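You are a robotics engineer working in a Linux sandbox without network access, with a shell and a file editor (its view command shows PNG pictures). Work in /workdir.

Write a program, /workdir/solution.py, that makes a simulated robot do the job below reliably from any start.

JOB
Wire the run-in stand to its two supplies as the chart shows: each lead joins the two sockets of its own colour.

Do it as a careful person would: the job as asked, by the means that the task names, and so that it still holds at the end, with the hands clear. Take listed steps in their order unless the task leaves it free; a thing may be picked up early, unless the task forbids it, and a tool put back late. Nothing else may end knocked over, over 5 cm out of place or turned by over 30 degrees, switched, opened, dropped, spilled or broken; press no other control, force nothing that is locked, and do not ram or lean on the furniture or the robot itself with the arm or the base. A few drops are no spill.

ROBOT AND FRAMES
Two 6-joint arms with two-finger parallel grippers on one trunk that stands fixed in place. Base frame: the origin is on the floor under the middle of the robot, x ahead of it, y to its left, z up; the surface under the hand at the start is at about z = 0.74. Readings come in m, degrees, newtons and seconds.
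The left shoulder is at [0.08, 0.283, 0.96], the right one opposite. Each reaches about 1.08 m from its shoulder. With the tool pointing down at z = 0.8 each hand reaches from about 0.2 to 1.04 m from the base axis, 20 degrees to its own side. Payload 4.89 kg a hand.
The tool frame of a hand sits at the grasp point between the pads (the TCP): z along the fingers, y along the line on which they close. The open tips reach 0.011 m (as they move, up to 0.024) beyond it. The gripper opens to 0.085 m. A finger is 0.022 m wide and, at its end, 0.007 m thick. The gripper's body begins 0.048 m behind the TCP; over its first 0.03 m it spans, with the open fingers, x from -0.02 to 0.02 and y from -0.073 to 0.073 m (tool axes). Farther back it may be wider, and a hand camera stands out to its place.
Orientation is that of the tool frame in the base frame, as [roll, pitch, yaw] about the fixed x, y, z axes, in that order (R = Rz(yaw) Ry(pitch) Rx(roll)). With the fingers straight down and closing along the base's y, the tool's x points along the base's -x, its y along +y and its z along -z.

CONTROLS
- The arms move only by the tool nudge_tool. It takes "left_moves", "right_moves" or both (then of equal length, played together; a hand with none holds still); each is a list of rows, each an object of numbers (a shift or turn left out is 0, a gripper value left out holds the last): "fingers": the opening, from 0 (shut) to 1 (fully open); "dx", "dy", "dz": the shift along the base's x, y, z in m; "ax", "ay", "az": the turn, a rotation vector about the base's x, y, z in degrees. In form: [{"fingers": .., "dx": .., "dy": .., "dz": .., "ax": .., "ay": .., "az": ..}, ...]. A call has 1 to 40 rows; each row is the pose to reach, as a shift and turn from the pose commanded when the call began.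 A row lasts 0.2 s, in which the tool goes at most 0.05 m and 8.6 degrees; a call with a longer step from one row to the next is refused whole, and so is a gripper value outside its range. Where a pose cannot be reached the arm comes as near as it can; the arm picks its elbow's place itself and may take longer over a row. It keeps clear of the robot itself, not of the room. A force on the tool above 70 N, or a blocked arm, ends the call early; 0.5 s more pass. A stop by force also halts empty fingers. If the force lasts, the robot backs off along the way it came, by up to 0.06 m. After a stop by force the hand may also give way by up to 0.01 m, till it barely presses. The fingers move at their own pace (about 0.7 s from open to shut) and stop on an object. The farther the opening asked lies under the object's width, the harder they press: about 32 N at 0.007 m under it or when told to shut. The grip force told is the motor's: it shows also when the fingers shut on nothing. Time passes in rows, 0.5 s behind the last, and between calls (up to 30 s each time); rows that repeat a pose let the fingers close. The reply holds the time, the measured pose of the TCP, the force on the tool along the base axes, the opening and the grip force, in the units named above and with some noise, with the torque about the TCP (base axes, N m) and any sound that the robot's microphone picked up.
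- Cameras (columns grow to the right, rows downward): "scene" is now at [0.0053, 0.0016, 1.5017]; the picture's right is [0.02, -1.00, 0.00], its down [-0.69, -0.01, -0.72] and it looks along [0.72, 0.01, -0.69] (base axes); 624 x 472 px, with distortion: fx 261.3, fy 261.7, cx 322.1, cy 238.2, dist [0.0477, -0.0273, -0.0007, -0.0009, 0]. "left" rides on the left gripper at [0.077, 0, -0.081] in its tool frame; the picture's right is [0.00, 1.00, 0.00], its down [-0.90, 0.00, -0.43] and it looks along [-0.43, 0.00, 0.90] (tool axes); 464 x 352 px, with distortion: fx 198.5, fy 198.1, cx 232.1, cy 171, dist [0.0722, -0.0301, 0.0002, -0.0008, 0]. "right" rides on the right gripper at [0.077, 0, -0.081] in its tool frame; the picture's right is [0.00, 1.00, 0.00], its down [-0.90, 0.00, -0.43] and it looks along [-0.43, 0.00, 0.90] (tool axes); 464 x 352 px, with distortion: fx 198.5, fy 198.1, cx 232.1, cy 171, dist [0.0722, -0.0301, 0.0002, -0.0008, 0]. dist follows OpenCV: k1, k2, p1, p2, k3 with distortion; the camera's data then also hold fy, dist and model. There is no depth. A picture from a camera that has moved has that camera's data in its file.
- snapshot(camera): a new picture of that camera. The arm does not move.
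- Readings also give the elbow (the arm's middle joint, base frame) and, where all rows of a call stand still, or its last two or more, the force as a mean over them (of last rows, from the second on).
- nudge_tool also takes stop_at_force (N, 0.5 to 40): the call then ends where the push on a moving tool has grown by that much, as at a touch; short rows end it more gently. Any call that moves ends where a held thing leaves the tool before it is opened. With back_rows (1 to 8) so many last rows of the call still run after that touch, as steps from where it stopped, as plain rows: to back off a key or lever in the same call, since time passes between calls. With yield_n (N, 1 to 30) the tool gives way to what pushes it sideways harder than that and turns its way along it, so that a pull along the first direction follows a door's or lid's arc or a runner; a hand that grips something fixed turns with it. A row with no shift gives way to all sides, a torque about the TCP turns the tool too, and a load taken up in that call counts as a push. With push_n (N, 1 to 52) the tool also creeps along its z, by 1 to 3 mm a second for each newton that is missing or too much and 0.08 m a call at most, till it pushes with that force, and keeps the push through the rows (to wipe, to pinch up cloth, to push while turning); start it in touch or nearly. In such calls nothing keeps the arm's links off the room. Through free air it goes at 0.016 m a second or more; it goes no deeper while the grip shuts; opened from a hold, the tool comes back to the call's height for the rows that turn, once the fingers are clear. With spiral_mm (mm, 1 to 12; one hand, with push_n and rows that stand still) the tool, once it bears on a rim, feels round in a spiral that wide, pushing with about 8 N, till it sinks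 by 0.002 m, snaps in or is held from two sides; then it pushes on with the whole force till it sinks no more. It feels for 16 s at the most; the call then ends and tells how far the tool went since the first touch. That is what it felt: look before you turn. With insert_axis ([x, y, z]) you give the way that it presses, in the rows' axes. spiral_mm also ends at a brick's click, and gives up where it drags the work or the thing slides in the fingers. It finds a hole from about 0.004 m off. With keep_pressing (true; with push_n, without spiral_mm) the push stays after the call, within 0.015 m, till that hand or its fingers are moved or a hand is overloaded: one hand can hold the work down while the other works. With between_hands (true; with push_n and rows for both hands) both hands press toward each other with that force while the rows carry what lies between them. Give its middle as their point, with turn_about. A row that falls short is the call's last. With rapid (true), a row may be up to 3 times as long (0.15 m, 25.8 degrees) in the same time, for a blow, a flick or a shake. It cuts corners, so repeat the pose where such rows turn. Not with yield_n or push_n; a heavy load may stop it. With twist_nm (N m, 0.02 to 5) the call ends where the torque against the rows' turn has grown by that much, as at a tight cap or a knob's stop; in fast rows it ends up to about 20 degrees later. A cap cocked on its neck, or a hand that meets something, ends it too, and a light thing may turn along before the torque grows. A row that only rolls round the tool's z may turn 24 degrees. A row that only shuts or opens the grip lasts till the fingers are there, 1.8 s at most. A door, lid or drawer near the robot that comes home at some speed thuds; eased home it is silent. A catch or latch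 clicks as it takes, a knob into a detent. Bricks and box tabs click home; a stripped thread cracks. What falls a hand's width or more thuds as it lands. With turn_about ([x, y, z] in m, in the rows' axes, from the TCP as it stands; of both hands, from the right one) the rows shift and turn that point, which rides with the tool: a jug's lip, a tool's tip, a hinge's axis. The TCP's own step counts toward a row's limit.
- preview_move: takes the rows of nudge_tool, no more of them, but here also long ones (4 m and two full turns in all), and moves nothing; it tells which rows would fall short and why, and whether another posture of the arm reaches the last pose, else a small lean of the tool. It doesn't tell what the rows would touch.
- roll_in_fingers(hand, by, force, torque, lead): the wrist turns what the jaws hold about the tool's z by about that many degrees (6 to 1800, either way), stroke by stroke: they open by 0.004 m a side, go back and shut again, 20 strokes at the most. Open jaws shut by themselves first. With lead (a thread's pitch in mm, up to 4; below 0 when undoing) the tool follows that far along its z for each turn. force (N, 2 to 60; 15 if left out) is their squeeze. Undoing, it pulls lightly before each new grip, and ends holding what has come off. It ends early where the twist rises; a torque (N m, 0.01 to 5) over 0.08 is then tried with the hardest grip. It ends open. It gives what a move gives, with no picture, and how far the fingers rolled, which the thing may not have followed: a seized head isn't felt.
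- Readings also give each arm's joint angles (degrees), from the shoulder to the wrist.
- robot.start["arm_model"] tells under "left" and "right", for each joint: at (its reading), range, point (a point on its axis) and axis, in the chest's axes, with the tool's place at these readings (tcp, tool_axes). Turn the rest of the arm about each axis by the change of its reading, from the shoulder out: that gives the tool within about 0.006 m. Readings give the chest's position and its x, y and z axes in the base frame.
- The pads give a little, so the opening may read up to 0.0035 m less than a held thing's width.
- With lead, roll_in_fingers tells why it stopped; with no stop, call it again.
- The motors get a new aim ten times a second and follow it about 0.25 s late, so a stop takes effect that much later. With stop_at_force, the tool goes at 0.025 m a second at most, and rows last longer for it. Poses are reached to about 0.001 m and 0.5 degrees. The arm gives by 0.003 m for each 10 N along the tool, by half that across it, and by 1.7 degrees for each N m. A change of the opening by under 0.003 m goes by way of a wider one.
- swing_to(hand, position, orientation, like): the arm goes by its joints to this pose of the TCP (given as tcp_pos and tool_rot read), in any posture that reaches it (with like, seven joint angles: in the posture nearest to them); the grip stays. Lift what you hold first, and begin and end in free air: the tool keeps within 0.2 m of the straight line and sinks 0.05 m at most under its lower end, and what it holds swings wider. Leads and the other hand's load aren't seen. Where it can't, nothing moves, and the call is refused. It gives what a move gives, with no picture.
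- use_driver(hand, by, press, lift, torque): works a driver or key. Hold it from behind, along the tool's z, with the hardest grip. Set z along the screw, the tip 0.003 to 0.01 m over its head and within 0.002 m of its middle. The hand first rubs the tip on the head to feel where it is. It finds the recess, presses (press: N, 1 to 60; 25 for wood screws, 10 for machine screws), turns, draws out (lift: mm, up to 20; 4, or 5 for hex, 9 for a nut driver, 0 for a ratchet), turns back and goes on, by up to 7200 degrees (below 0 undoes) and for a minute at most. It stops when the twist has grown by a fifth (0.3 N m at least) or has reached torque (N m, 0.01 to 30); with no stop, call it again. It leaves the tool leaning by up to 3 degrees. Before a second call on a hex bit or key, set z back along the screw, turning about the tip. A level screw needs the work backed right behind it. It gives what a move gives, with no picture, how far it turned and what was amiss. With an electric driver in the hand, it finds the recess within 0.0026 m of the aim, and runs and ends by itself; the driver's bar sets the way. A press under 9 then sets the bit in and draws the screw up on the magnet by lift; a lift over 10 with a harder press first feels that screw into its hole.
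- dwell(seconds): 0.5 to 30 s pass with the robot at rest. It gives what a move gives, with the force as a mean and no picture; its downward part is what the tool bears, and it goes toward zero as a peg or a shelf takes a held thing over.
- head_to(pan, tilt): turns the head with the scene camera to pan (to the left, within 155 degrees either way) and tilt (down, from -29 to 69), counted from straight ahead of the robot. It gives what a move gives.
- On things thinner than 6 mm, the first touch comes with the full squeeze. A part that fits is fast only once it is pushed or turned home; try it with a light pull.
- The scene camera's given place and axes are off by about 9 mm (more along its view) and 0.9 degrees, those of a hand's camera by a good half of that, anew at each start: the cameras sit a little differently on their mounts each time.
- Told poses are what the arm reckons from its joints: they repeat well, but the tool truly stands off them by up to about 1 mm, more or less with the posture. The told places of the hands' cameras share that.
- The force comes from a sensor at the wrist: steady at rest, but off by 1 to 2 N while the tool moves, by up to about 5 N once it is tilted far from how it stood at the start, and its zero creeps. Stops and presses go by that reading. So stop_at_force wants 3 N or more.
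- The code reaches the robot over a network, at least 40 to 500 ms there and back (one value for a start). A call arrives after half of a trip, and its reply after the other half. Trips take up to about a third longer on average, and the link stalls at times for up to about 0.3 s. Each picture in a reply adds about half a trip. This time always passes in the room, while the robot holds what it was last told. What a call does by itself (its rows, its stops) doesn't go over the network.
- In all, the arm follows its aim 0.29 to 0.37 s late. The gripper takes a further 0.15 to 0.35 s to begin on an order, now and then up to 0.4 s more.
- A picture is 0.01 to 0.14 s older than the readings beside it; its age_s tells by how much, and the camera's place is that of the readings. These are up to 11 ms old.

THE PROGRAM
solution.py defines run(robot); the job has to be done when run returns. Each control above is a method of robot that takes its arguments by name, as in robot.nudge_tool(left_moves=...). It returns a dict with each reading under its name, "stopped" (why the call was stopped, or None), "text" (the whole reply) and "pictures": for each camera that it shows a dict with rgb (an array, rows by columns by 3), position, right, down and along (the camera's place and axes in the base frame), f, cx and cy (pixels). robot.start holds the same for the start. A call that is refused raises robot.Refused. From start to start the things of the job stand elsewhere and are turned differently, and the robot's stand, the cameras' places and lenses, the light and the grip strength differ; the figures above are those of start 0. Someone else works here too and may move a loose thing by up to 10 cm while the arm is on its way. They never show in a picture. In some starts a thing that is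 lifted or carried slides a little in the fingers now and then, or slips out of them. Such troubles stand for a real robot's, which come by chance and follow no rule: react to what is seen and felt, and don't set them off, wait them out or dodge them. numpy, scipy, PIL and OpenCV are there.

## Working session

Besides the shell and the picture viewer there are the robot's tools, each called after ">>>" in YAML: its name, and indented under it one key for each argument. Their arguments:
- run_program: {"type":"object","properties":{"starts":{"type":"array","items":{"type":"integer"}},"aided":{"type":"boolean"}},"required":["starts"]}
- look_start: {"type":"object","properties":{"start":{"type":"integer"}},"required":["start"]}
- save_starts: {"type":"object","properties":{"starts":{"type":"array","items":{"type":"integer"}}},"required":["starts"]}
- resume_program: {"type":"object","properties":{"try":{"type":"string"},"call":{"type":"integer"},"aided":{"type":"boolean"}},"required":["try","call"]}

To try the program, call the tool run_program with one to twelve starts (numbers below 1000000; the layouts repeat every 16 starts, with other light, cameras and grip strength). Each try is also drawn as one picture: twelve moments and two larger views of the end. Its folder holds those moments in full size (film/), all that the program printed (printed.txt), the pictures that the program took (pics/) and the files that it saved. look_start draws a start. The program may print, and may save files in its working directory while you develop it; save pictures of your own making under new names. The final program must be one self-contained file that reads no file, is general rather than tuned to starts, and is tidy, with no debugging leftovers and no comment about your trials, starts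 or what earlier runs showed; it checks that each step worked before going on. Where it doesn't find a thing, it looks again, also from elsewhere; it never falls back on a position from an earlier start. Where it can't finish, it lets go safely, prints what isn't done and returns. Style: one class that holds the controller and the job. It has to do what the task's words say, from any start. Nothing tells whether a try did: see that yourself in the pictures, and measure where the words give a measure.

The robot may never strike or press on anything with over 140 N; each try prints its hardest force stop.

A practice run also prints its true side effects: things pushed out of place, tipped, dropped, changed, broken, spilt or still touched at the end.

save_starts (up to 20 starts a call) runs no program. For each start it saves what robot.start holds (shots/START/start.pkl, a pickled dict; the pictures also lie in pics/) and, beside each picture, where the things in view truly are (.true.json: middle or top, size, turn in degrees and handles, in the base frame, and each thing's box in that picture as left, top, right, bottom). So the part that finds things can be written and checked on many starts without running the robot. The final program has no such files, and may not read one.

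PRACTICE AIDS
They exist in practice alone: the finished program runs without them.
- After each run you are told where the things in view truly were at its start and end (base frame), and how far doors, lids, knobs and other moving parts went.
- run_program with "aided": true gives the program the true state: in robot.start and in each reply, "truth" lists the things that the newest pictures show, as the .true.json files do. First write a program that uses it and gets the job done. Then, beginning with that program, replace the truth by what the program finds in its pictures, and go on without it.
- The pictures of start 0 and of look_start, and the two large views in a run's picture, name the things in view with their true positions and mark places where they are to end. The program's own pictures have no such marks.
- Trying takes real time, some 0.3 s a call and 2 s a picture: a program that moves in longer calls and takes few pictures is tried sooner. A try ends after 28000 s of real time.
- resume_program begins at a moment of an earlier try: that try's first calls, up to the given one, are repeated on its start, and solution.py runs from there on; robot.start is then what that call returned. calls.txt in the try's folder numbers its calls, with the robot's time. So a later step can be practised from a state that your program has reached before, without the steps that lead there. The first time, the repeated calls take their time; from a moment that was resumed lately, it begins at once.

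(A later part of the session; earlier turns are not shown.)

>>> run_program:
  starts: [4000,4001,4002,4003,4004,4005,4006,4007,4008,4013,4014,4015]

```text
start 4000: the program ran to its end; ended at 748 s after 405 calls; force stops 0; side effects: none; picture: runs/017_start4000/film.png
truly, at the start (base frame, m): green lead middle [0.703, 0.345, 0.742]; green plug middle [0.825, 0.367, 0.746], turned -91.0 degrees; green plug middle [0.824, 0.319, 0.746], turned -91.0 degrees; red lead middle [0.713, 0.197, 0.743]; red plug middle [0.817, 0.269, 0.746], turned -67.0 degrees; red plug middle [0.833, 0.223, 0.746], turned -71.0 degrees; yellow lead middle [0.696, 0.126, 0.743]; yellow plug middle [0.812, 0.163, 0.746], turned -79.0 degrees; yellow plug middle [0.821, 0.117, 0.746], turned -87.0 degrees; blue lead middle [0.675, -0.039, 0.742]; blue plug middle [0.773, 0.037, 0.746], turned -64.0 degrees; blue plug middle [0.795, -0.006, 0.746], turned -64.0 degrees; purple lead middle [0.646, -0.12, 0.742]; purple plug middle [0.753, -0.057, 0.746], turned -71.0 degrees; purple plug middle [0.769, -0.102, 0.746], turned -71.0 degrees; white lead middle [0.67, -0.197, 0.742]
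truly, at the end (base frame, m): green lead middle [0.805, 0.117, 0.763]; green plug middle [0.892, 0.0, 0.782], turned -90.0 degrees; green plug middle [0.893, 0.234, 0.782], turned -90.0 degrees; red lead middle [0.792, 0.202, 0.764]; red plug middle [0.892, 0.126, 0.782], turned -90.0 degrees; red plug middle [0.893, 0.275, 0.782], turned -90.0 degrees; yellow lead middle [0.79, 0.205, 0.767]; yellow plug middle [0.892, 0.084, 0.782], turned -90.0 degrees; yellow plug middle [0.893, 0.314, 0.782], turned -90.0 degrees; blue lead middle [0.777, 0.117, 0.76]; blue plug middle [0.893, 0.195, 0.782], turned -90.0 degrees; blue plug middle [0.892, 0.042, 0.782], turned -90.0 degrees; purple lead middle [0.784, -0.204, 0.763]; purple plug middle [0.878, -0.284, 0.782], turned -90.0 degrees; purple plug middle [0.892, -0.126, 0.782], turned -90.0 degrees; white lead middle [0.793, -0.141, 0.765]
All leads are wired.

start 4001: the program ran to its end; ended at 877 s after 433 calls; force stops 0; side effects: none; picture: runs/017_start4001/film.png
truly, at the start (base frame, m): green lead middle [0.546, 0.301, 0.742]; green plug middle [0.669, 0.319, 0.746], turned -93.0 degrees; green plug middle [0.667, 0.271, 0.746], turned -93.0 degrees; red lead middle [0.528, 0.22, 0.742]; red plug middle [0.653, 0.212, 0.746], turned -105.0 degrees; red plug middle [0.64, 0.166, 0.746], turned -105.0 degrees; yellow lead middle [0.517, 0.06, 0.742]; yellow plug middle [0.631, 0.109, 0.746], turned -77.0 degrees; yellow plug middle [0.641, 0.062, 0.746], turned -77.0 degrees; blue lead middle [0.539, -0.004, 0.742]; blue plug middle [0.66, 0.027, 0.746], turned -87.0 degrees; blue plug middle [0.662, -0.021, 0.746], turned -87.0 degrees; purple lead middle [0.503, -0.141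, 0.744]; purple plug middle [0.612, -0.083, 0.746], turned -72.0 degrees; purple plug middle [0.626, -0.127, 0.746], turned -79.0 degrees; white lead middle [0.558, -0.185, 0.742]
truly, at the end (base frame, m): green lead middle [0.651, 0.114, 0.763]; green plug middle [0.742, 0.0, 0.782], turned -90.0 degrees; green plug middle [0.733, 0.235, 0.782], turned -85.0 degrees; red lead middle [0.634, 0.193, 0.76]; red plug middle [0.742, 0.126, 0.782], turned -90.0 degrees; red plug middle [0.73, 0.274, 0.782], turned -85.0 degrees; yellow lead middle [0.632, 0.193, 0.767]; yellow plug middle [0.742, 0.084, 0.782], turned -90.0 degrees; yellow plug middle [0.727, 0.314, 0.782], turned -85.0 degrees; blue lead middle [0.64, 0.127, 0.769]; blue plug middle [0.742, 0.042, 0.782], turned -90.0 degrees; blue plug middle [0.737, 0.195, 0.782], turned -86.0 degrees; purple lead middle [0.63, -0.187, 0.76]; purple plug middle [0.719, -0.278, 0.782], turned -107.0 degrees; purple plug middle [0.742, -0.126, 0.782], turned -91.0 degrees; white lead middle [0.641, -0.136, 0.763]
All leads are wired.

start 4002: the program ran to its end; ended at 812 s after 402 calls; force stops 0; side effects: none; picture: runs/017_start4002/film.png
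truly, at the start (base frame, m): green lead middle [0.522, 0.162, 0.742]; green plug middle [0.641, 0.198, 0.746], turned -89.0 degrees; green plug middle [0.645, 0.15, 0.746], turned -85.0 degrees; red lead middle [0.615, 0.201, 0.743]; red plug middle [0.743, 0.203, 0.746], turned -101.0 degrees; red plug middle [0.726, 0.157, 0.746], turned -90.0 degrees; yellow lead middle [0.622, 0.03, 0.742]; yellow plug middle [0.727, 0.097, 0.746], turned -68.0 degrees; yellow plug middle [0.743, 0.052, 0.746], turned -70.0 degrees; blue lead middle [0.612, -0.042, 0.755]; blue plug middle [0.732, -0.015, 0.746], turned -86.0 degrees; blue plug middle [0.733, -0.063, 0.746], turned -94.0 degrees; purple lead middle [0.601, -0.129, 0.742]; purple plug middle [0.724, -0.114, 0.746], turned -94.0 degrees; purple plug middle [0.721, -0.162, 0.746], turned -94.0 degrees; white lead middle [0.524, -0.251, 0.742]
truly, at the end (base frame, m): green lead middle [0.694, 0.071, 0.768]; green plug middle [0.792, -0.05, 0.782], turned -90.0 degrees; green plug middle [0.799, 0.187, 0.782], turned -86.0 degrees; red lead middle [0.68, 0.146, 0.757]; red plug middle [0.796, 0.227, 0.782], turned -86.0 degrees; red plug middle [0.792, 0.076, 0.782], turned -90.0 degrees; yellow lead middle [0.694, 0.155, 0.768]; yellow plug middle [0.792, 0.034, 0.782], turned -90.0 degrees; yellow plug middle [0.793, 0.267, 0.782], turned -86.0 degrees; blue lead middle [0.698, 0.071, 0.763]; blue plug middle [0.792, -0.008, 0.782], turned 21.0 degrees; blue plug middle [0.802, 0.147, 0.782], turned -86.0 degrees; purple lead middle [0.687, -0.25, 0.76]; purple plug middle [0.783, -0.329, 0.782], turned -98.0 degrees; purple plug middle [0.792, -0.176, 0.782], turned -90.0 degrees; white lead middle [0.696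, -0.19, 0.763]
All leads are wired.

start 4003: the program ran to its end; ended at 916 s after 443 calls; force stops 0; side effects: none; picture: runs/017_start4003/film.png
truly, at the start (base frame, m): green lead middle [0.655, 0.24, 0.742]; green plug middle [0.773, 0.278, 0.746], turned -83.0 degrees; green plug middle [0.779, 0.23, 0.746], turned -83.0 degrees; red lead middle [0.644, 0.111, 0.742]; red plug middle [0.752, 0.174, 0.746], turned -71.0 degrees; red plug middle [0.767, 0.128, 0.746], turned -71.0 degrees; yellow lead middle [0.61, -0.011, 0.743]; yellow plug middle [0.707, 0.067, 0.746], turned -62.0 degrees; yellow plug middle [0.728, 0.024, 0.746], turned -64.0 degrees; blue lead middle [0.689, 0.034, 0.746]; blue plug middle [0.812, 0.052, 0.746], turned -96.0 degrees; blue plug middle [0.807, 0.004, 0.746], turned -95.0 degrees; purple lead middle [0.678, -0.07, 0.742]; purple plug middle [0.795, -0.1, 0.746], turned -116.0 degrees; purple plug middle [0.78, -0.146, 0.746], turned -116.0 degrees; white lead middle [0.571, -0.204, 0.743]
truly, at the end (base frame, m): green lead middle [0.755, 0.061, 0.762]; green plug middle [0.842, -0.05, 0.782], turned -90.0 degrees; green plug middle [0.843, 0.179, 0.782], turned -79.0 degrees; red lead middle [0.736, 0.138, 0.76]; red plug middle [0.842, 0.076, 0.782], turned -90.0 degrees; red plug middle [0.836, 0.218, 0.782], turned -79.0 degrees; yellow lead middle [0.736, 0.142, 0.768]; yellow plug middle [0.842, 0.034, 0.782], turned -90.0 degrees; yellow plug middle [0.828, 0.257, 0.782], turned -79.0 degrees; blue lead middle [0.75, 0.076, 0.766]; blue plug middle [0.842, -0.008, 0.782], turned -90.0 degrees; blue plug middle [0.85, 0.139, 0.782], turned -80.0 degrees; purple lead middle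 [0.73, -0.243, 0.763]; purple plug middle [0.842, -0.176, 0.782], turned -90.0 degrees; white lead middle [0.726, -0.18, 0.76]; white plug middle [0.842, -0.092, 0.782], turned -90.0 degrees
All leads are wired.

start 4004: the program ran to its end; ended at 882 s after 448 calls; force stops 0; side effects: none; picture: runs/017_start4004/film.png
truly, at the start (base frame, m): green lead middle [0.624, 0.326, 0.742]; green plug middle [0.746, 0.348, 0.746], turned -91.0 degrees; green plug middle [0.745, 0.3, 0.746], turned -91.0 degrees; red lead middle [0.607, 0.207, 0.742]; red plug middle [0.721, 0.256, 0.746], turned -78.0 degrees; red plug middle [0.731, 0.209, 0.746], turned -78.0 degrees; yellow lead middle [0.616, 0.123, 0.742]; yellow plug middle [0.735, 0.157, 0.746], turned -85.0 degrees; yellow plug middle [0.739, 0.109, 0.746], turned -85.0 degrees; blue lead middle [0.683, 0.07, 0.742]; blue plug middle [0.802, 0.105, 0.746], turned -84.0 degrees; blue plug middle [0.807, 0.057, 0.746], turned -84.0 degrees; purple lead middle [0.674, -0.002, 0.742]; purple plug middle [0.799, 0.003, 0.746], turned -100.0 degrees; purple plug middle [0.791, -0.045, 0.746], turned -100.0 degrees; white lead middle [0.643, -0.12, 0.742]
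truly, at the end (base frame, m): green lead middle [0.756, 0.165, 0.762]; green plug middle [0.842, 0.05, 0.782], turned -90.0 degrees; green plug middle [0.843, 0.282, 0.782], turned -86.0 degrees; red lead middle [0.739, 0.246, 0.758]; red plug middle [0.842, 0.176, 0.782], turned -90.0 degrees; red plug middle [0.84, 0.322, 0.782], turned -86.0 degrees; yellow lead middle [0.74, 0.246, 0.766]; yellow plug middle [0.842, 0.134, 0.782], turned -90.0 degrees; yellow plug middle [0.838, 0.362, 0.782], turned -86.0 degrees; blue lead middle [0.746, 0.181, 0.766]; blue plug middle [0.842, 0.092, 0.782], turned -90.0 degrees; blue plug middle [0.845, 0.242, 0.782], turned -87.0 degrees; purple lead middle [0.741, -0.156, 0.762]; purple plug middle [0.843, -0.225, 0.782], turned -90.0 degrees; purple plug middle [0.842, -0.076, 0.782], turned -90.0 degrees; white lead middle [0.748, -0.089, 0.762]
The orange plug slipped.
All leads are wired.

start 4005: the program ran to its end; ended at 899 s after 404 calls; force stops 0; side effects: none; picture: runs/017_start4005/film.png
truly, at the start (base frame, m): green lead middle [0.685, 0.194, 0.742]; green plug middle [0.808, 0.213, 0.746], turned -92.0 degrees; green plug middle [0.806, 0.165, 0.746], turned -92.0 degrees; red lead middle [0.62, 0.055, 0.742]; red plug middle [0.733, 0.107, 0.746], turned -76.0 degrees; red plug middle [0.744, 0.06, 0.746], turned -76.0 degrees; yellow lead middle [0.733, 0.003, 0.742]; yellow plug middle [0.856, 0.025, 0.746], turned -91.0 degrees; yellow plug middle [0.855, -0.023, 0.746], turned -91.0 degrees; blue lead middle [0.666, -0.068, 0.742]; blue plug middle [0.788, -0.045, 0.746], turned -91.0 degrees; blue plug middle [0.787, -0.093, 0.746], turned -91.0 degrees; purple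 lead middle [0.648, -0.175, 0.744]; purple plug middle [0.772, -0.155, 0.746], turned -90.0 degrees; purple plug middle [0.768, -0.205, 0.746], turned -95.0 degrees; white lead middle [0.658, -0.243, 0.742]
truly, at the end (base frame, m): green lead middle [0.798, 0.008, 0.761]; green plug middle [0.892, -0.1, 0.782], turned -90.0 degrees; green plug middle [0.879, 0.128, 0.782], turned -85.0 degrees; red lead middle [0.77, 0.078, 0.759]; red plug middle [0.875, 0.168, 0.782], turned -85.0 degrees; red plug middle [0.892, 0.026, 0.782], turned -90.0 degrees; yellow lead middle [0.78, 0.087, 0.767]; yellow plug middle [0.892, -0.016, 0.782], turned -90.0 degrees; yellow plug middle [0.871, 0.207, 0.782], turned -85.0 degrees; blue lead middle [0.786, 0.024, 0.77]; blue plug middle [0.892, -0.058, 0.782], turned -90.0 degrees; blue plug middle [0.882, 0.088, 0.782], turned -85.0 degrees; purple lead middle [0.782, -0.288, 0.76]; white lead middle [0.786, -0.24, 0.769]; white plug middle [0.892, -0.142, 0.782], turned -90.0 degrees; orange lead middle [0.785, -0.231, 0.76]
All leads are wired.

start 4006: the program ran to its end; ended at 943 s after 490 calls; force stops 0; side effects: none; picture: runs/017_start4006/film.png
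truly, at the start (base frame, m): green lead middle [0.694, 0.322, 0.742]; green plug middle [0.818, 0.333, 0.746], turned -96.0 degrees; green plug middle [0.813, 0.285, 0.746], turned -96.0 degrees; red lead middle [0.649, 0.144, 0.744]; red plug middle [0.775, 0.15, 0.746], turned -98.0 degrees; red plug middle [0.764, 0.102, 0.746], turned -105.0 degrees; yellow lead middle [0.594, 0.093, 0.744]; yellow plug middle [0.713, 0.063, 0.746], turned -113.0 degrees; yellow plug middle [0.695, 0.018, 0.746], turned -118.0 degrees; blue lead middle [0.683, -0.06, 0.744]; blue plug middle [0.79, -0.012, 0.746], turned -65.0 degrees; blue plug middle [0.811, -0.055, 0.746], turned -65.0 degrees; purple lead middle [0.607, -0.106, 0.742]; purple plug middle [0.731, -0.1, 0.746], turned -98.0 degrees; purple plug middle [0.724, -0.147, 0.746], turned -98.0 degrees; white lead middle [0.602, -0.233, 0.742]
truly, at the end (base frame, m): green lead middle [0.762, 0.069, 0.763]; green plug middle [0.842, -0.05, 0.782], turned -90.0 degrees; green plug middle [0.851, 0.188, 0.782], turned -87.0 degrees; red lead middle [0.746, 0.149, 0.76]; red plug middle [0.842, 0.076, 0.782], turned -90.0 degrees; red plug middle [0.849, 0.228, 0.782], turned -87.0 degrees; yellow lead middle [0.749, 0.153, 0.772]; yellow plug middle [0.847, 0.268, 0.782], turned 93.0 degrees; yellow plug middle [0.842, 0.034, 0.782], turned 90.0 degrees; blue lead middle [0.748, 0.079, 0.76]; blue plug middle [0.842, -0.008, 0.782], turned -90.0 degrees; blue plug middle [0.854, 0.148, 0.782], turned -87.0 degrees; purple lead middle [0.714, -0.227, 0.763]; purple plug middle [0.79, -0.316, 0.782], turned -101.0 degrees; purple plug middle [0.842, -0.176, 0.782], turned -90.0 degrees; white lead middle [0.724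, -0.172, 0.763]
All leads are wired.

start 4007: the program ran to its end; ended at 890 s after 444 calls; force stops 0; side effects: none; picture: runs/017_start4007/film.png
truly, at the start (base frame, m): green lead middle [0.649, 0.39, 0.742]; green plug middle [0.773, 0.403, 0.746], turned -95.0 degrees; green plug middle [0.769, 0.355, 0.746], turned -95.0 degrees; red lead middle [0.607, 0.263, 0.743]; red plug middle [0.732, 0.28, 0.746], turned -92.0 degrees; red plug middle [0.725, 0.239, 0.746], turned -96.0 degrees; yellow lead middle [0.628, 0.22, 0.743]; yellow plug middle [0.747, 0.18, 0.746], turned -115.0 degrees; yellow plug middle [0.72, 0.14, 0.746], turned -125.0 degrees; blue lead middle [0.604, -0.004, 0.742]; blue plug middle [0.71, 0.062, 0.746], turned -69.0 degrees; blue plug middle [0.724, 0.017, 0.746], turned -72.0 degrees; purple lead middle [0.581, -0.05, 0.744]; purple plug middle [0.7, -0.022, 0.746], turned -82.0 degrees; purple plug middle [0.707, -0.071, 0.746], turned -91.0 degrees; white lead middle [0.586, -0.113, 0.742]
truly, at the end (base frame, m): green lead middle [0.751, 0.168, 0.761]; green plug middle [0.842, 0.05, 0.782], turned -90.0 degrees; green plug middle [0.843, 0.285, 0.782], turned -89.0 degrees; red lead middle [0.741, 0.25, 0.759]; red plug middle [0.842, 0.176, 0.782], turned -90.0 degrees; red plug middle [0.842, 0.325, 0.782], turned -90.0 degrees; yellow lead middle [0.755, 0.247, 0.766]; yellow plug middle [0.842, 0.134, 0.782], turned -90.0 degrees; yellow plug middle [0.842, 0.365, 0.782], turned -90.0 degrees; blue lead middle [0.74, 0.169, 0.761]; blue plug middle [0.842, 0.092, 0.782], turned -90.0 degrees; blue plug middle [0.843, 0.244, 0.782], turned -90.0 degrees; purple lead middle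 [0.721, -0.134, 0.764]; purple plug middle [0.806, -0.222, 0.782], turned -91.0 degrees; purple plug middle [0.842, -0.076, 0.782], turned -90.0 degrees; white lead middle [0.729, -0.081, 0.764]
All leads are wired.

start 4008: the program ran to its end; ended at 767 s after 404 calls; force stops 0; side effects: none; picture: runs/017_start4008/film.png
truly, at the start (base frame, m): green lead middle [0.471, 0.31, 0.743]; green plug middle [0.598, 0.315, 0.746], turned -98.0 degrees; green plug middle [0.585, 0.272, 0.746], turned -100.0 degrees; red lead middle [0.589, 0.277, 0.742]; red plug middle [0.714, 0.276, 0.746], turned -102.0 degrees; red plug middle [0.703, 0.229, 0.746], turned -101.0 degrees; yellow lead middle [0.556, 0.117, 0.742]; yellow plug middle [0.668, 0.17, 0.746], turned -76.0 degrees; yellow plug middle [0.68, 0.124, 0.746], turned -76.0 degrees; blue lead middle [0.572, 0.018, 0.742]; blue plug middle [0.694, 0.043, 0.746], turned -89.0 degrees; blue plug middle [0.695, -0.005, 0.746], turned -89.0 degrees; purple lead middle [0.563, -0.07, 0.742]; purple plug middle [0.687, -0.065, 0.746], turned -99.0 degrees; purple plug middle [0.68, -0.113, 0.746], turned -99.0 degrees; white lead middle [0.521, -0.248, 0.742]
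truly, at the end (base frame, m): green lead middle [0.653, 0.126, 0.773]; green plug middle [0.742, 0.0, 0.782], turned -90.0 degrees; green plug middle [0.749, 0.245, 0.782], turned -94.0 degrees; red lead middle [0.634, 0.204, 0.758]; red plug middle [0.752, 0.285, 0.782], turned -94.0 degrees; red plug middle [0.742, 0.126, 0.782], turned -90.0 degrees; yellow lead middle [0.65, 0.214, 0.767]; yellow plug middle [0.742, 0.084, 0.782], turned -90.0 degrees; yellow plug middle [0.754, 0.325, 0.782], turned -94.0 degrees; blue lead middle [0.644, 0.125, 0.762]; blue plug middle [0.742, 0.042, 0.782], turned -90.0 degrees; blue plug middle [0.746, 0.205, 0.782], turned -94.0 degrees; purple lead middle [0.633, -0.196, 0.762]; purple plug middle [0.733, -0.269, 0.782], turned -100.0 degrees; purple plug middle [0.742, -0.126, 0.782], turned -90.0 degrees; white lead middle [0.629, -0.13, 0.761]
All leads are wired.

start 4013: the program ran to its end; ended at 1475 s after 773 calls; force stops 0; side effects: none; picture: runs/017_start4013/film.png
truly, at the start (base frame, m): green lead middle [0.59, 0.351, 0.744]; green plug middle [0.71, 0.383, 0.746], turned -89.0 degrees; green plug middle [0.715, 0.332, 0.746], turned -89.0 degrees; red lead middle [0.654, 0.319, 0.743]; red plug middle [0.766, 0.267, 0.746], turned -125.0 degrees; red plug middle [0.739, 0.227, 0.746], turned -123.0 degrees; yellow lead middle [0.622, 0.071, 0.745]; yellow plug middle [0.714, 0.154, 0.746], turned -60.0 degrees; yellow plug middle [0.74, 0.114, 0.746], turned -59.0 degrees; blue lead middle [0.682, 0.049, 0.744]; blue plug middle [0.806, 0.075, 0.746], turned -89.0 degrees; blue plug middle [0.801, 0.026, 0.746], turned -89.0 degrees; purple lead middle [0.638, 0.019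, 0.744]; purple plug middle [0.758, -0.01, 0.746], turned -112.0 degrees; purple plug middle [0.739, -0.054, 0.746], turned -113.0 degrees; white lead middle [0.622, -0.178, 0.744]
truly, at the end (base frame, m): green lead middle [0.76, 0.168, 0.766]; green plug middle [0.842, 0.05, 0.782], turned -90.0 degrees; green plug middle [0.842, 0.285, 0.782], turned -90.0 degrees; red lead middle [0.739, 0.252, 0.765]; red plug middle [0.842, 0.325, 0.782], turned 90.0 degrees; red plug middle [0.842, 0.176, 0.781], turned 89.0 degrees; yellow lead middle [0.735, 0.244, 0.763]; yellow plug middle [0.842, 0.364, 0.782], turned -88.0 degrees; yellow plug middle [0.842, 0.134, 0.782], turned -91.0 degrees; blue lead middle [0.717, 0.211, 0.744]; blue plug middle [0.767, 0.1, 0.746], turned 31.0 degrees; blue plug middle [0.745, 0.096, 0.747], turned 3.0 degrees; purple lead middle [0.736, -0.14, 0.771]; purple plug middle [0.842, -0.076, 0.782], turned -96.0 degrees; purple plug middle [0.843, -0.225, 0.782], turned 90.0 degrees; white lead middle [0.742, -0.096, 0.768]
Not wired: blue

start 4014: the program ran to its end; ended at 834 s after 425 calls; force stops 0; side effects: none; picture: runs/017_start4014/film.png
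truly, at the start (base frame, m): green lead middle [0.523, 0.199, 0.741]; green plug middle [0.647, 0.196, 0.746], turned -102.0 degrees; green plug middle [0.637, 0.149, 0.746], turned -102.0 degrees; red lead middle [0.656, 0.097, 0.743]; red plug middle [0.767, 0.16, 0.746], turned -67.0 degrees; red plug middle [0.775, 0.116, 0.746], turned -75.0 degrees; yellow lead middle [0.662, 0.038, 0.743]; yellow plug middle [0.784, 0.063, 0.746], turned -89.0 degrees; yellow plug middle [0.784, 0.014, 0.746], turned -92.0 degrees; blue lead middle [0.646, -0.055, 0.742]; blue plug middle [0.768, -0.03, 0.746], turned -89.0 degrees; blue plug middle [0.769, -0.078, 0.746], turned -89.0 degrees; purple lead middle [0.642, -0.192, 0.742]; purple plug middle [0.742, -0.119, 0.746], turned -65.0 degrees; purple plug middle [0.763, -0.163, 0.746], turned -65.0 degrees; white lead middle [0.606, -0.277, 0.742]
truly, at the end (base frame, m): green lead middle [0.733, 0.056, 0.76]; green plug middle [0.837, 0.179, 0.782], turned -73.0 degrees; green plug middle [0.842, -0.05, 0.782], turned -90.0 degrees; red lead middle [0.728, 0.135, 0.767]; red plug middle [0.842, 0.076, 0.782], turned -90.0 degrees; red plug middle [0.826, 0.218, 0.782], turned -73.0 degrees; yellow lead middle [0.736, 0.135, 0.768]; yellow plug middle [0.842, 0.034, 0.782], turned -90.0 degrees; yellow plug middle [0.814, 0.256, 0.782], turned -74.0 degrees; blue lead middle [0.744, 0.056, 0.761]; blue plug middle [0.842, -0.008, 0.782], turned -90.0 degrees; blue plug middle [0.849, 0.141, 0.782], turned -73.0 degrees; purple lead middle [0.744, -0.257, 0.761]; purple plug middle [0.852, -0.321, 0.782], turned -91.0 degrees; purple plug middle [0.842, -0.176, 0.782], turned -90.0 degrees; white lead middle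 [0.752, -0.192, 0.764]
All leads are wired.

start 4015: the program ran to its end; ended at 891 s after 432 calls; force stops 0; side effects: none; picture: runs/017_start4015/film.png
truly, at the start (base frame, m): green lead middle [0.63, 0.361, 0.742]; green plug middle [0.754, 0.352, 0.746], turned -105.0 degrees; green plug middle [0.741, 0.306, 0.746], turned -105.0 degrees; red lead middle [0.556, 0.266, 0.743]; red plug middle [0.671, 0.214, 0.746], turned -126.0 degrees; red plug middle [0.64, 0.175, 0.746], turned -123.0 degrees; yellow lead middle [0.604, 0.192, 0.743]; yellow plug middle [0.723, 0.162, 0.746], turned -120.0 degrees; yellow plug middle [0.705, 0.118, 0.746], turned -117.0 degrees; blue lead middle [0.644, 0.093, 0.742]; blue plug middle [0.754, 0.036, 0.746], turned -129.0 degrees; blue plug middle [0.725, -0.002, 0.746], turned -129.0 degrees; purple lead middle [0.617, -0.065, 0.742]; purple plug middle [0.741, -0.052, 0.746], turned -95.0 degrees; purple plug middle [0.736, -0.1, 0.746], turned -95.0 degrees; white lead middle [0.574, -0.206, 0.742]
truly, at the end (base frame, m): green lead middle [0.708, 0.115, 0.763]; green plug middle [0.792, 0.0, 0.782], turned -90.0 degrees; green plug middle [0.801, 0.231, 0.782], turned -84.0 degrees; red lead middle [0.692, 0.196, 0.762]; red plug middle [0.792, 0.126, 0.782], turned -90.0 degrees; red plug middle [0.798, 0.271, 0.782], turned -85.0 degrees; yellow lead middle [0.696, 0.201, 0.769]; yellow plug middle [0.792, 0.084, 0.782], turned -90.0 degrees; yellow plug middle [0.795, 0.311, 0.782], turned -85.0 degrees; blue lead middle [0.696, 0.122, 0.762]; blue plug middle [0.792, 0.042, 0.782], turned -90.0 degrees; blue plug middle [0.805, 0.191, 0.782], turned -85.0 degrees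; purple lead middle [0.688, -0.202, 0.762]; purple plug middle [0.789, -0.279, 0.782], turned -95.0 degrees; purple plug middle [0.792, -0.126, 0.782], turned -90.0 degrees; white lead middle [0.697, -0.139, 0.765]
All leads are wired.
```

```bash
cd /workdir; ls runs | tail -15; ls runs/017_start4013 | head; cat runs/017_start4013/printed.txt; ls runs/017_start4013/pics | wc -l; wc -l src/*.py
```

```text
016_start3019
016_start3020
016_start3021
017_start4000
017_start4001
017_start4002
017_start4003
017_start4004
017_start4005
017_start4006
017_start4007
017_start4008
017_start4013
017_start4014
017_start4015
calls.txt
film
film.png
pics
printed.txt
solution.py
Not wired: blue
606
   72 src/00_head.py
  125 src/10_geom.py
  213 src/20_sockets.py
  193 src/30_leads.py
  125 src/35_tangle.py
  549 src/40_job.py
   57 src/dev.py
    4 src/devrun.py
   15 src/exp1.py
   12 src/exp2.py
 1365 total
```

View /workdir/runs/017_start4013/film.png

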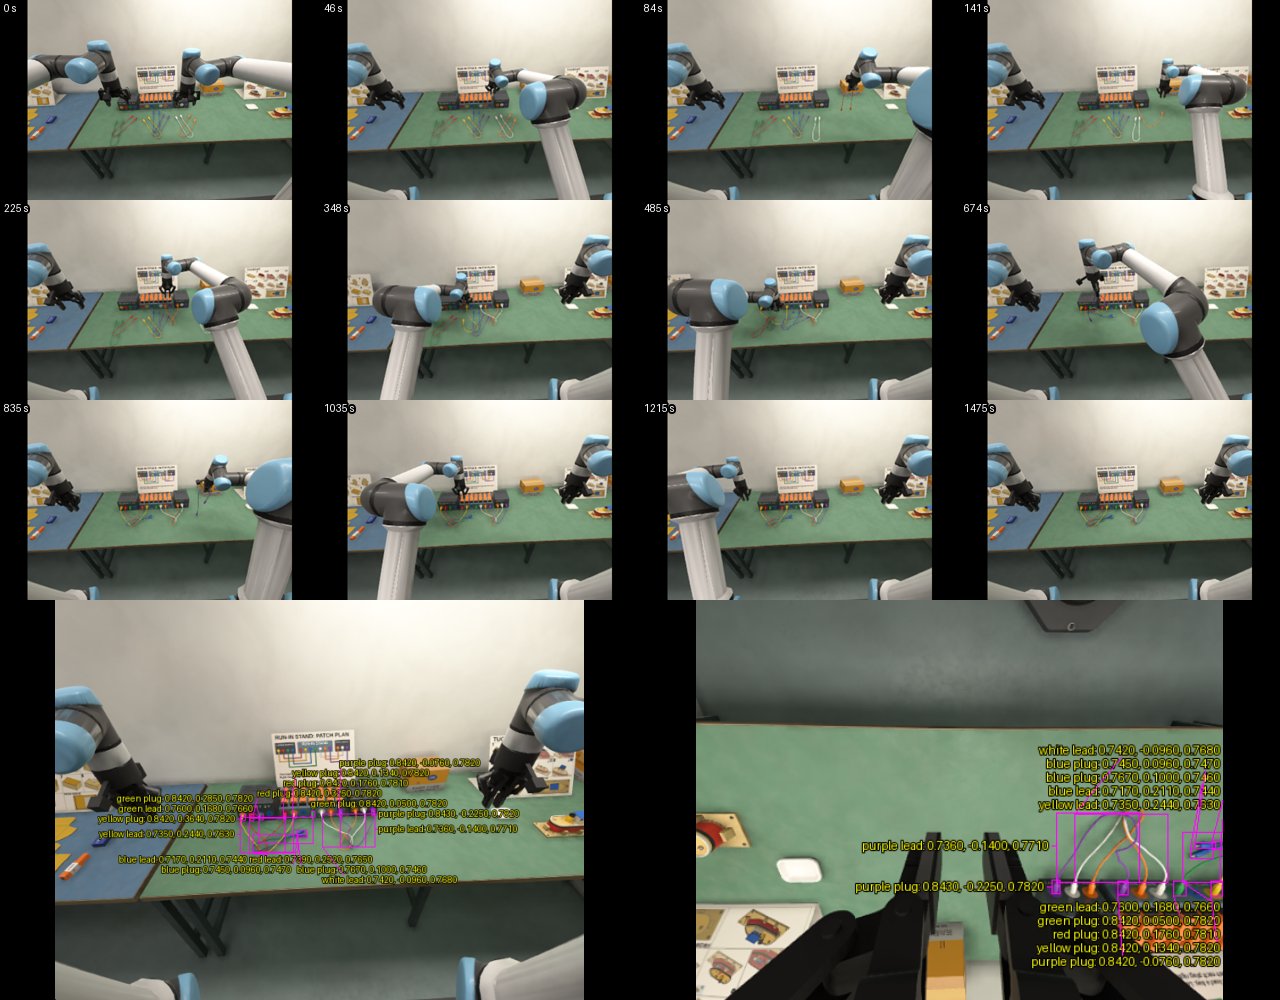

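```bash
cd /workdir; cat src/00_head.py src/10_geom.py src/35_tangle.py
```

```text
"""Wires the run-in stand to its two supplies: each lead joins the two sockets of its colour."""
from types import SimpleNamespace

import cv2
import numpy as np
from scipy import ndimage
from scipy.optimize import least_squares, linear_sum_assignment
from scipy.sparse.csgraph import dijkstra, minimum_spanning_tree
from scipy.spatial.distance import cdist
from scipy.spatial.transform import Rotation

UP = np.array([0.0, 0.0, 1.0])
SIDE = {"left": 1, "right": -1}

# Colours of the leads and rings, as multiples of the mat's red, green and blue.
COLOURS = {
    "red": (1.75, 0.36, 0.38), "orange": (2.10, 0.85, 0.35), "yellow": (1.95, 1.26, 0.35),
    "green": (0.42, 1.00, 0.62), "blue": (0.40, 0.68, 1.50), "purple": (1.16, 0.48, 1.42),
    "white": (2.00, 1.60, 1.88),
}
MAT_TINT = np.array([0.787, 1.0, 0.812])

# The equipment (m).
TABLE_GUESS = 0.74
CELL = 0.0015
LOOP_LENGTH = 0.24
CABLE_RADIUS = 0.0018
SOCKET_HEIGHT, RING_RADIUS = 0.042, 0.0158
SUPPLY_SOCKETS = {"left": 4, "right": 3}
STAND_SOCKETS = 7
BOX_MARGIN, BOX_DEPTH, BOX_HEIGHT = 0.024, 0.14, 0.103

# A plug as (distance ahead of the body's front, radius) along its axis.
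PLUG_RADIUS = 0.006
BODY = ((0.0, 0.006), (-0.021, 0.006), (-0.026, 0.0042))
SLEEVE = ((-0.026, 0.0036), (-0.0355, 0.0025))
TAIL = ((-0.0355, 0.0018), (-0.042, 0.0018))

# The gripper (m): how far its shut tips reach, its camera's place and direction, and its opening round a plug.
FINGER_TIP = 0.0243
CAMERA, GAZE = np.array([0.077, 0.0, -0.081]), np.array([-0.43, 0.0, 0.9])
STRADDLE = 0.021

# The arm (m): its shoulder, the wrist's distance behind the fingers, and how near and how far apart the two may get.
SHOULDER, WRIST = np.array([0.06, 0.42, 0.96]), 0.242
FOLD, REACH = 0.31, 0.9

# The hold on a plug: the tool's lean in degrees, and its place ahead, left and up from the body's front.
TILT = 10
HOLD = np.array([-0.0201, 0.0, 0.0215])
CARRY_HEIGHT = 0.07

# When to give up.
TRIES_PER_LEAD, ROUNDS = 24, 80


class Patcher:
    """Controller of both arms, and the wiring job."""

    def __init__(self, robot):
        self.robot = robot
        self.now = robot.start
        self.mount = {hand: np.zeros(6) for hand in SIDE}
        self.table = {hand: TABLE_GUESS for hand in SIDE}
        self.boxes = {}
        self.sockets = []
        self.bench = None
        self.records = {colour: SimpleNamespace(tries=0, laid=0, tows=0, misses=0, bad_holds=[],
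                                                balked=False, astray=False) for colour in COLOURS}
        self.shaken = set()
        self.working = "right"

    # ---------------------------------------------------------------- geometry

    @staticmethod
    def axes(yaw, pitch=0.0):
        """Rows: ahead, to the left and up, for a heading and a rise in degrees."""
        return Rotation.from_euler("ZY", [yaw, -pitch], degrees=True).as_matrix().T

    @staticmethod
    def attitude(yaw, tilt, roll=0.0):
        """Tool axes with the fingers down, their tips leaning ahead by tilt and the camera behind."""
        return Rotation.from_euler("ZYX", [yaw, -tilt, roll], degrees=True).as_matrix() @ np.diag([-1.0, 1.0, -1.0])

    @staticmethod
    def spin(axis, angle):
        return Rotation.from_rotvec(axis * angle, degrees=True).as_matrix()

    @staticmethod
    def distort(view, xy):
        k1, k2, p1, p2, k3 = view.dist
        x, y = xy[..., 0], xy[..., 1]
        r2 = np.minimum(x * x + y * y, 2.6)
        gain = 1 + r2 * (k1 + r2 * (k2 + r2 * k3))
        return np.stack([x * gain + 2 * p1 * x * y + p2 * (r2 + 2 * x * x),
                         y * gain + 2 * p2 * x * y + p1 * (r2 + 2 * y * y)], -1)

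    def project(self, view, points):
        local = (points - view.eye) @ view.frame
        xy = np.clip(local[..., :2] / np.maximum(local[..., 2:], 1e-3), -8, 8)
        return self.distort(view, xy) * view.focus + view.centre

    def unproject(self, view, pixels, height):
        """Where the rays of these pixels meet a level plane; far away for rays that don't."""
        seen = (pixels - view.centre) / view.focus
        xy = seen.copy()
        for _ in range(6):
            xy += seen - self.distort(view, xy)
        rays = np.concatenate([xy, np.ones_like(xy[..., :1])], -1) @ view.frame.T
        return view.eye + rays * (view.eye[2] - height) / np.maximum(-rays[..., 2:], 1e-3)

    def sample(self, view, image, points, outside=0.0):
        """Values of an image of this view at points of the room."""
        pixels = np.moveaxis(self.project(view, points)[..., ::-1], -1, 0)
        layers = [ndimage.map_coordinates(layer, pixels, order=1, cval=outside)
                  for layer in np.moveaxis(np.atleast_3d(image), -1, 0)]
        return np.stack(layers, -1) if image.ndim == 3 else layers[0]

    # ---------------------------------------------------------------- controller

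    def pose(self, hand):
        turn = Rotation.from_euler("xyz", self.now[hand + "_tool_rot"], degrees=True)
        return np.array(self.now[hand + "_tcp_pos"]), turn.as_matrix()

    def gap(self, hand):
        return self.now[hand + "_finger_gap"]

    def heard(self, sound):
        return sound in self.now["text"]

    @staticmethod
    def bearing(hand, place):
        """The heading from a hand's shoulder to a place."""
        x, y, _ = place - SHOULDER * (1, SIDE[hand], 1)
        return np.degrees(np.arctan2(y, x))

    @staticmethod
    def overreach(hand, place, turn):
        """By how much this pose would stretch the arm too far; below zero, by how much it would fold it too tightly."""
        stretch = np.linalg.norm(place - WRIST * turn[:, 2] - SHOULDER * (1, SIDE[hand], 1))
        return stretch - np.clip(stretch, FOLD, REACH)

    def within_reach(self, hand, place, turn):
        return place - self.overreach(hand, place, turn) * self.axes(self.bearing(hand, place))[0]

    def nudge(self, hand, steps, gap=None, **options):
        """Plays rows of shift and turn; tells whether they ran to their end."""
        rows = [dict(zip(("dx", "dy", "dz", "ax", "ay", "az"), map(float, step))) for step in steps]
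        if gap is not None:
            for row in rows:
                row["fingers"] = gap / 0.085
        self.now = self.robot.nudge_tool(**{hand + "_moves": rows}, **options)
        if self.heard("pop"):
            self.shaken = set(SIDE)
        return not self.now["stopped"]

    def shift(self, hand, by, gap=None, step=0.01, **options):
        count = int(np.clip(np.ceil(np.linalg.norm(by) / step), 1, 38))
        shares = np.minimum(np.arange(1, count + 3) / count, 1)
        return self.nudge(hand, np.outer(shares, np.r_[by, 0, 0, 0]), gap, **options)

    def travel(self, hand, *poses, gap=None, step=0.04, **options):
        """Goes through these poses in straight lines; tells whether it got to the last."""
        way = []
        place, turn = self.pose(hand)
        for goal, goal_turn in poses:
            spin = Rotation.from_matrix(goal_turn @ turn.T).as_rotvec()
            count = int(np.ceil(max(np.linalg.norm(goal - place) / step, np.degrees(np.linalg.norm(spin)) / 7, 0.1)))
            way += [(place + (goal - place) * s, Rotation.from_rotvec(spin * s).as_matrix() @ turn)
                    for s in np.arange(1, count + 1) / count]
            place, turn = goal, goal_turn
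        for first in range(0, len(way), 20):
            here, here_turn = self.pose(hand)
            steps = [np.r_[p - here, Rotation.from_matrix(r @ here_turn.T).as_rotvec(degrees=True)]
                     for p, r in way[first:first + 20]]
            if not self.nudge(hand, steps + steps[-1:] * 2, gap, **options):
                return False
        return np.linalg.norm(self.pose(hand)[0] - place) < 0.004

    def look(self, hand):
        picture = self.robot.snapshot(camera=hand)["pictures"][hand]
        told = Rotation.from_matrix(np.stack([picture[k] for k in ("right", "down", "along")], 1))
        view = SimpleNamespace(
            hand=hand, rgb=np.asarray(picture["rgb"], np.float32), tool=self.pose(hand),
            gap=self.gap(hand), told=(np.array(picture["position"]), told.as_matrix()),
            focus=np.array([picture["f"], picture.get("fy", picture["f"])]),
            centre=np.array([picture["cx"], picture["cy"]]), dist=picture.get("dist", np.zeros(5)))
        return self.mounted(view, self.mount[hand])

    @staticmethod
    def mounted(view, mount):
        """Corrects the camera's told place by the shift and turn that it has on its mount."""
        eye, frame = view.told
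        view.eye = eye + frame @ mount[:3]
        view.frame = frame @ Rotation.from_rotvec(mount[3:]).as_matrix()
        return view


    # ---------------------------------------------------------------- judging what lies on what

    def patch_of_table(self, hand, place, yaw, along, across, height=CABLE_RADIUS):
        """A level grid of points, laid out from a place by a heading."""
        offsets = np.stack(np.meshgrid(along, across, indexing="ij"), -1)
        return np.r_[place[:2], self.table[hand] + height] + offsets @ self.axes(yaw)[:2]

    def glance(self, views, points, kind="thin"):
        """How strongly these points show each colour, each taken from the nearest view that has it in sight."""
        seen = {colour: np.zeros(points.shape[:-1], np.float32) for colour in COLOURS}
        nearest = np.full(points.shape[:-1], np.inf)
        for view in views:
            distance = np.linalg.norm(points - view.eye, axis=-1)
            shown = (distance < nearest) & (self.sample(view, view.hidden.astype(np.float32), points, 1.0) < 0.01)
            nearest[shown] = distance[shown]
            layers = self.sample(view, np.dstack([getattr(view, kind)[colour] for colour in COLOURS]), points[shown])
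            for colour, layer in zip(COLOURS, layers.T):
                seen[colour][shown] = layer
        return seen

    @staticmethod
    def apart(mask):
        """Each cell's distance from a mask on the table's grid."""
        return cv2.distanceTransform(np.uint8(~mask), cv2.DIST_L2, 5) * CELL

    def ground(self, views):
        """The leads on the table before the boxes, as seen from above: rows run towards the boxes."""
        hand = views[0].hand
        points = self.patch_of_table(hand, self.bench.place, self.bench.yaw, np.arange(-0.5, 0.1, CELL),
                                     np.arange(-0.7, 0.59, CELL))
        seen = self.glance(views, points)
        masks = {}
        for colour, layer in seen.items():
            clear = self.apart(np.max([other for name, other in seen.items() if name != colour], 0) > 0.3) > 0.003
            marks, count = ndimage.label(layer > 0.22, np.ones((3, 3)))
            mask = (ndimage.sum((layer > 0.35) & clear, marks, np.arange(count + 1)) > 8)[marks] & (marks > 0)
            marks = ndimage.label(self.apart(mask) < 0.025)[0]
            masks[colour] = mask & (marks == np.argmax(np.bincount(marks[mask], minlength=1)))
        return SimpleNamespace(hand=hand, views=views, points=points, masks=masks,
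                               likeness=self.glance(views, points, "likeness"))

    def lying_on(self, ground, colour):
        """The leads that cross over this one: they cut its picture in two."""
        own, likeness = ground.masks[colour], ground.likeness
        apart = self.apart(own)
        above = set()
        for name, mask in ground.masks.items():
            if name != colour and np.any(mask & (apart < 0.006)):
                pieces = ndimage.label(own | ((apart < 0.008) & (likeness[colour] > np.maximum(likeness[name], 0.1))),
                                       np.ones((3, 3)))[0]
                beside = sum(self.apart(own & (pieces == k)) < 0.013 for k in np.unique(pieces[own]))
                if np.any(mask & (beside > 1)):
                    above.add(name)
        return above

    @staticmethod
    def along_lead(points, starts):
        """How far each point of a lead is from the nearest of these places, going along the cable."""
        gaps = cdist(points, points)
        links = np.maximum(np.where(gaps < 0.012, gaps, 0), minimum_spanning_tree(gaps).toarray())
        return dijkstra(links, directed=False, indices=cdist(starts, points).argmin(1), min_only=True)

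    def box_room(self, hand, place, turn, but=None):
        """The least room between the boxes and the opened gripper or its camera in this pose."""
        camera = CAMERA + 0.025 * np.array([(x, y, z) for x in (-1, 1) for y in (-1, 1) for z in (-1, 1)])
        parts = [(p[:, None] * share + p[None] * (1 - share)).reshape(-1, 3)
                 for p in self.finger_parts(STRADDLE) + [camera] for share in (0.5, 0.25)]
        points = place + np.concatenate(parts) @ turn.T
        rooms = []
        for name, box in self.boxes.items():
            if name != but:
                ahead, left, _ = ((points - box.place) @ self.axes(box.yaw).T).T
                rooms.append(np.max([-ahead, ahead - BOX_DEPTH, np.abs(left) - box.half,
                                     points[:, 2] - self.table[hand] - BOX_HEIGHT], 0).min())
        return min(rooms)

    def surroundings(self, view, plug):
        """The colours round a plug on a grid, with each cell's distance ahead of the body's front and from its axis."""
        along, across = np.arange(-0.046, 0.0155, 0.001), np.arange(-0.032, 0.0325, 0.001)
        seen = self.glance([view], self.patch_of_table(view.hand, plug.place, plug.yaw, along, across, 0.008))
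        return (seen, *np.meshgrid(along, np.abs(across), indexing="ij"))

    def tip_clearance(self, view, plug):
        """How far above the table the fingertips have to stay beside a plug: higher where a cable runs there."""
        seen, s, t = self.surroundings(view, plug)
        under_tips = (np.max(list(seen.values()), 0) > 0.3) & (t > 0.0085) & (t < 0.021) & (s > -0.031) & (s < -0.002)
        return 2 * CABLE_RADIUS + 0.001 if under_tips.sum() > 4 else 0.0016

    def hindrance(self, view, plug):
        """What keeps the fingers from taking this plug, or None; the view has to be from above it."""
        if abs(plug.yaw) > 150 or abs(plug.yaw - self.bearing(view.hand, plug.place)) > 155:
            return "points away"
        if self.box_room(view.hand, *self.hold_pose(plug.place, plug.yaw)) < 0.004:
            return "too near a box"
        seen, s, t = self.surroundings(view, plug)
        foreign = np.max([layer for colour, layer in seen.items() if colour != plug.colour], 0) > 0.45
        if np.sum(foreign & (t < 0.004) & (s > -0.024) & (s < -0.003)) > 10:
            return "under a cable"
        beside = (np.max(list(seen.values()), 0) > 0.45) & (t > 0.0085)
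        if np.any(ndimage.binary_opening(beside, self.disc(4)) & (t < 0.02) & (s > -0.031) & (s < -0.002)):
            return "beside a plug"
        room = np.where(s < 0, (s > -0.036) & (t < 0.024), (s < 0.012) & (t < 0.01))
        for colour in {socket.colour for socket in self.sockets if socket.wired}:
            aside = t > np.where(s < 0, 0.011, 0.007)
            if np.sum((seen[colour] > 0.35) & room & aside) > 12:
                return "by a wired cable"
        return None

    @staticmethod
    def disc(radius):
        return np.hypot(*np.mgrid[-radius:radius + 1, -radius:radius + 1]) <= radius

    def cable_headings(self, views, colour, places):
        """The cable's heading at these places where the fingers can take it and nothing else; elsewhere NaN."""
        yaws = np.arange(-90, 90, 10)
        frames = np.array([self.axes(yaw)[:2] for yaw in yaws])
        line = [(s, 0) for s in np.arange(-0.009, 0.0091, 0.003)]
        area = np.array([(s, t) for s in np.arange(-0.014, 0.0141, 0.004) for t in np.arange(-0.018, 0.0181, 0.002)])
        on, around = (self.glance(views, places[:, None, None] + np.einsum("pk,ykd->ypd", offsets, frames))
                      for offsets in (line, area))
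        foreign = np.max([layer for name, layer in around.items() if name != colour], 0).max(2)
        under_tips = around[colour][:, :, (np.abs(area[:, 1]) > 0.007) & (np.abs(area[:, 0]) < 0.012)].max(2)
        score = np.where((foreign < 0.35) & (under_tips < 0.3), on[colour].mean(2), 0)
        return np.where(score.max(1) > 0.38, yaws[score.argmax(1)], np.nan)
```

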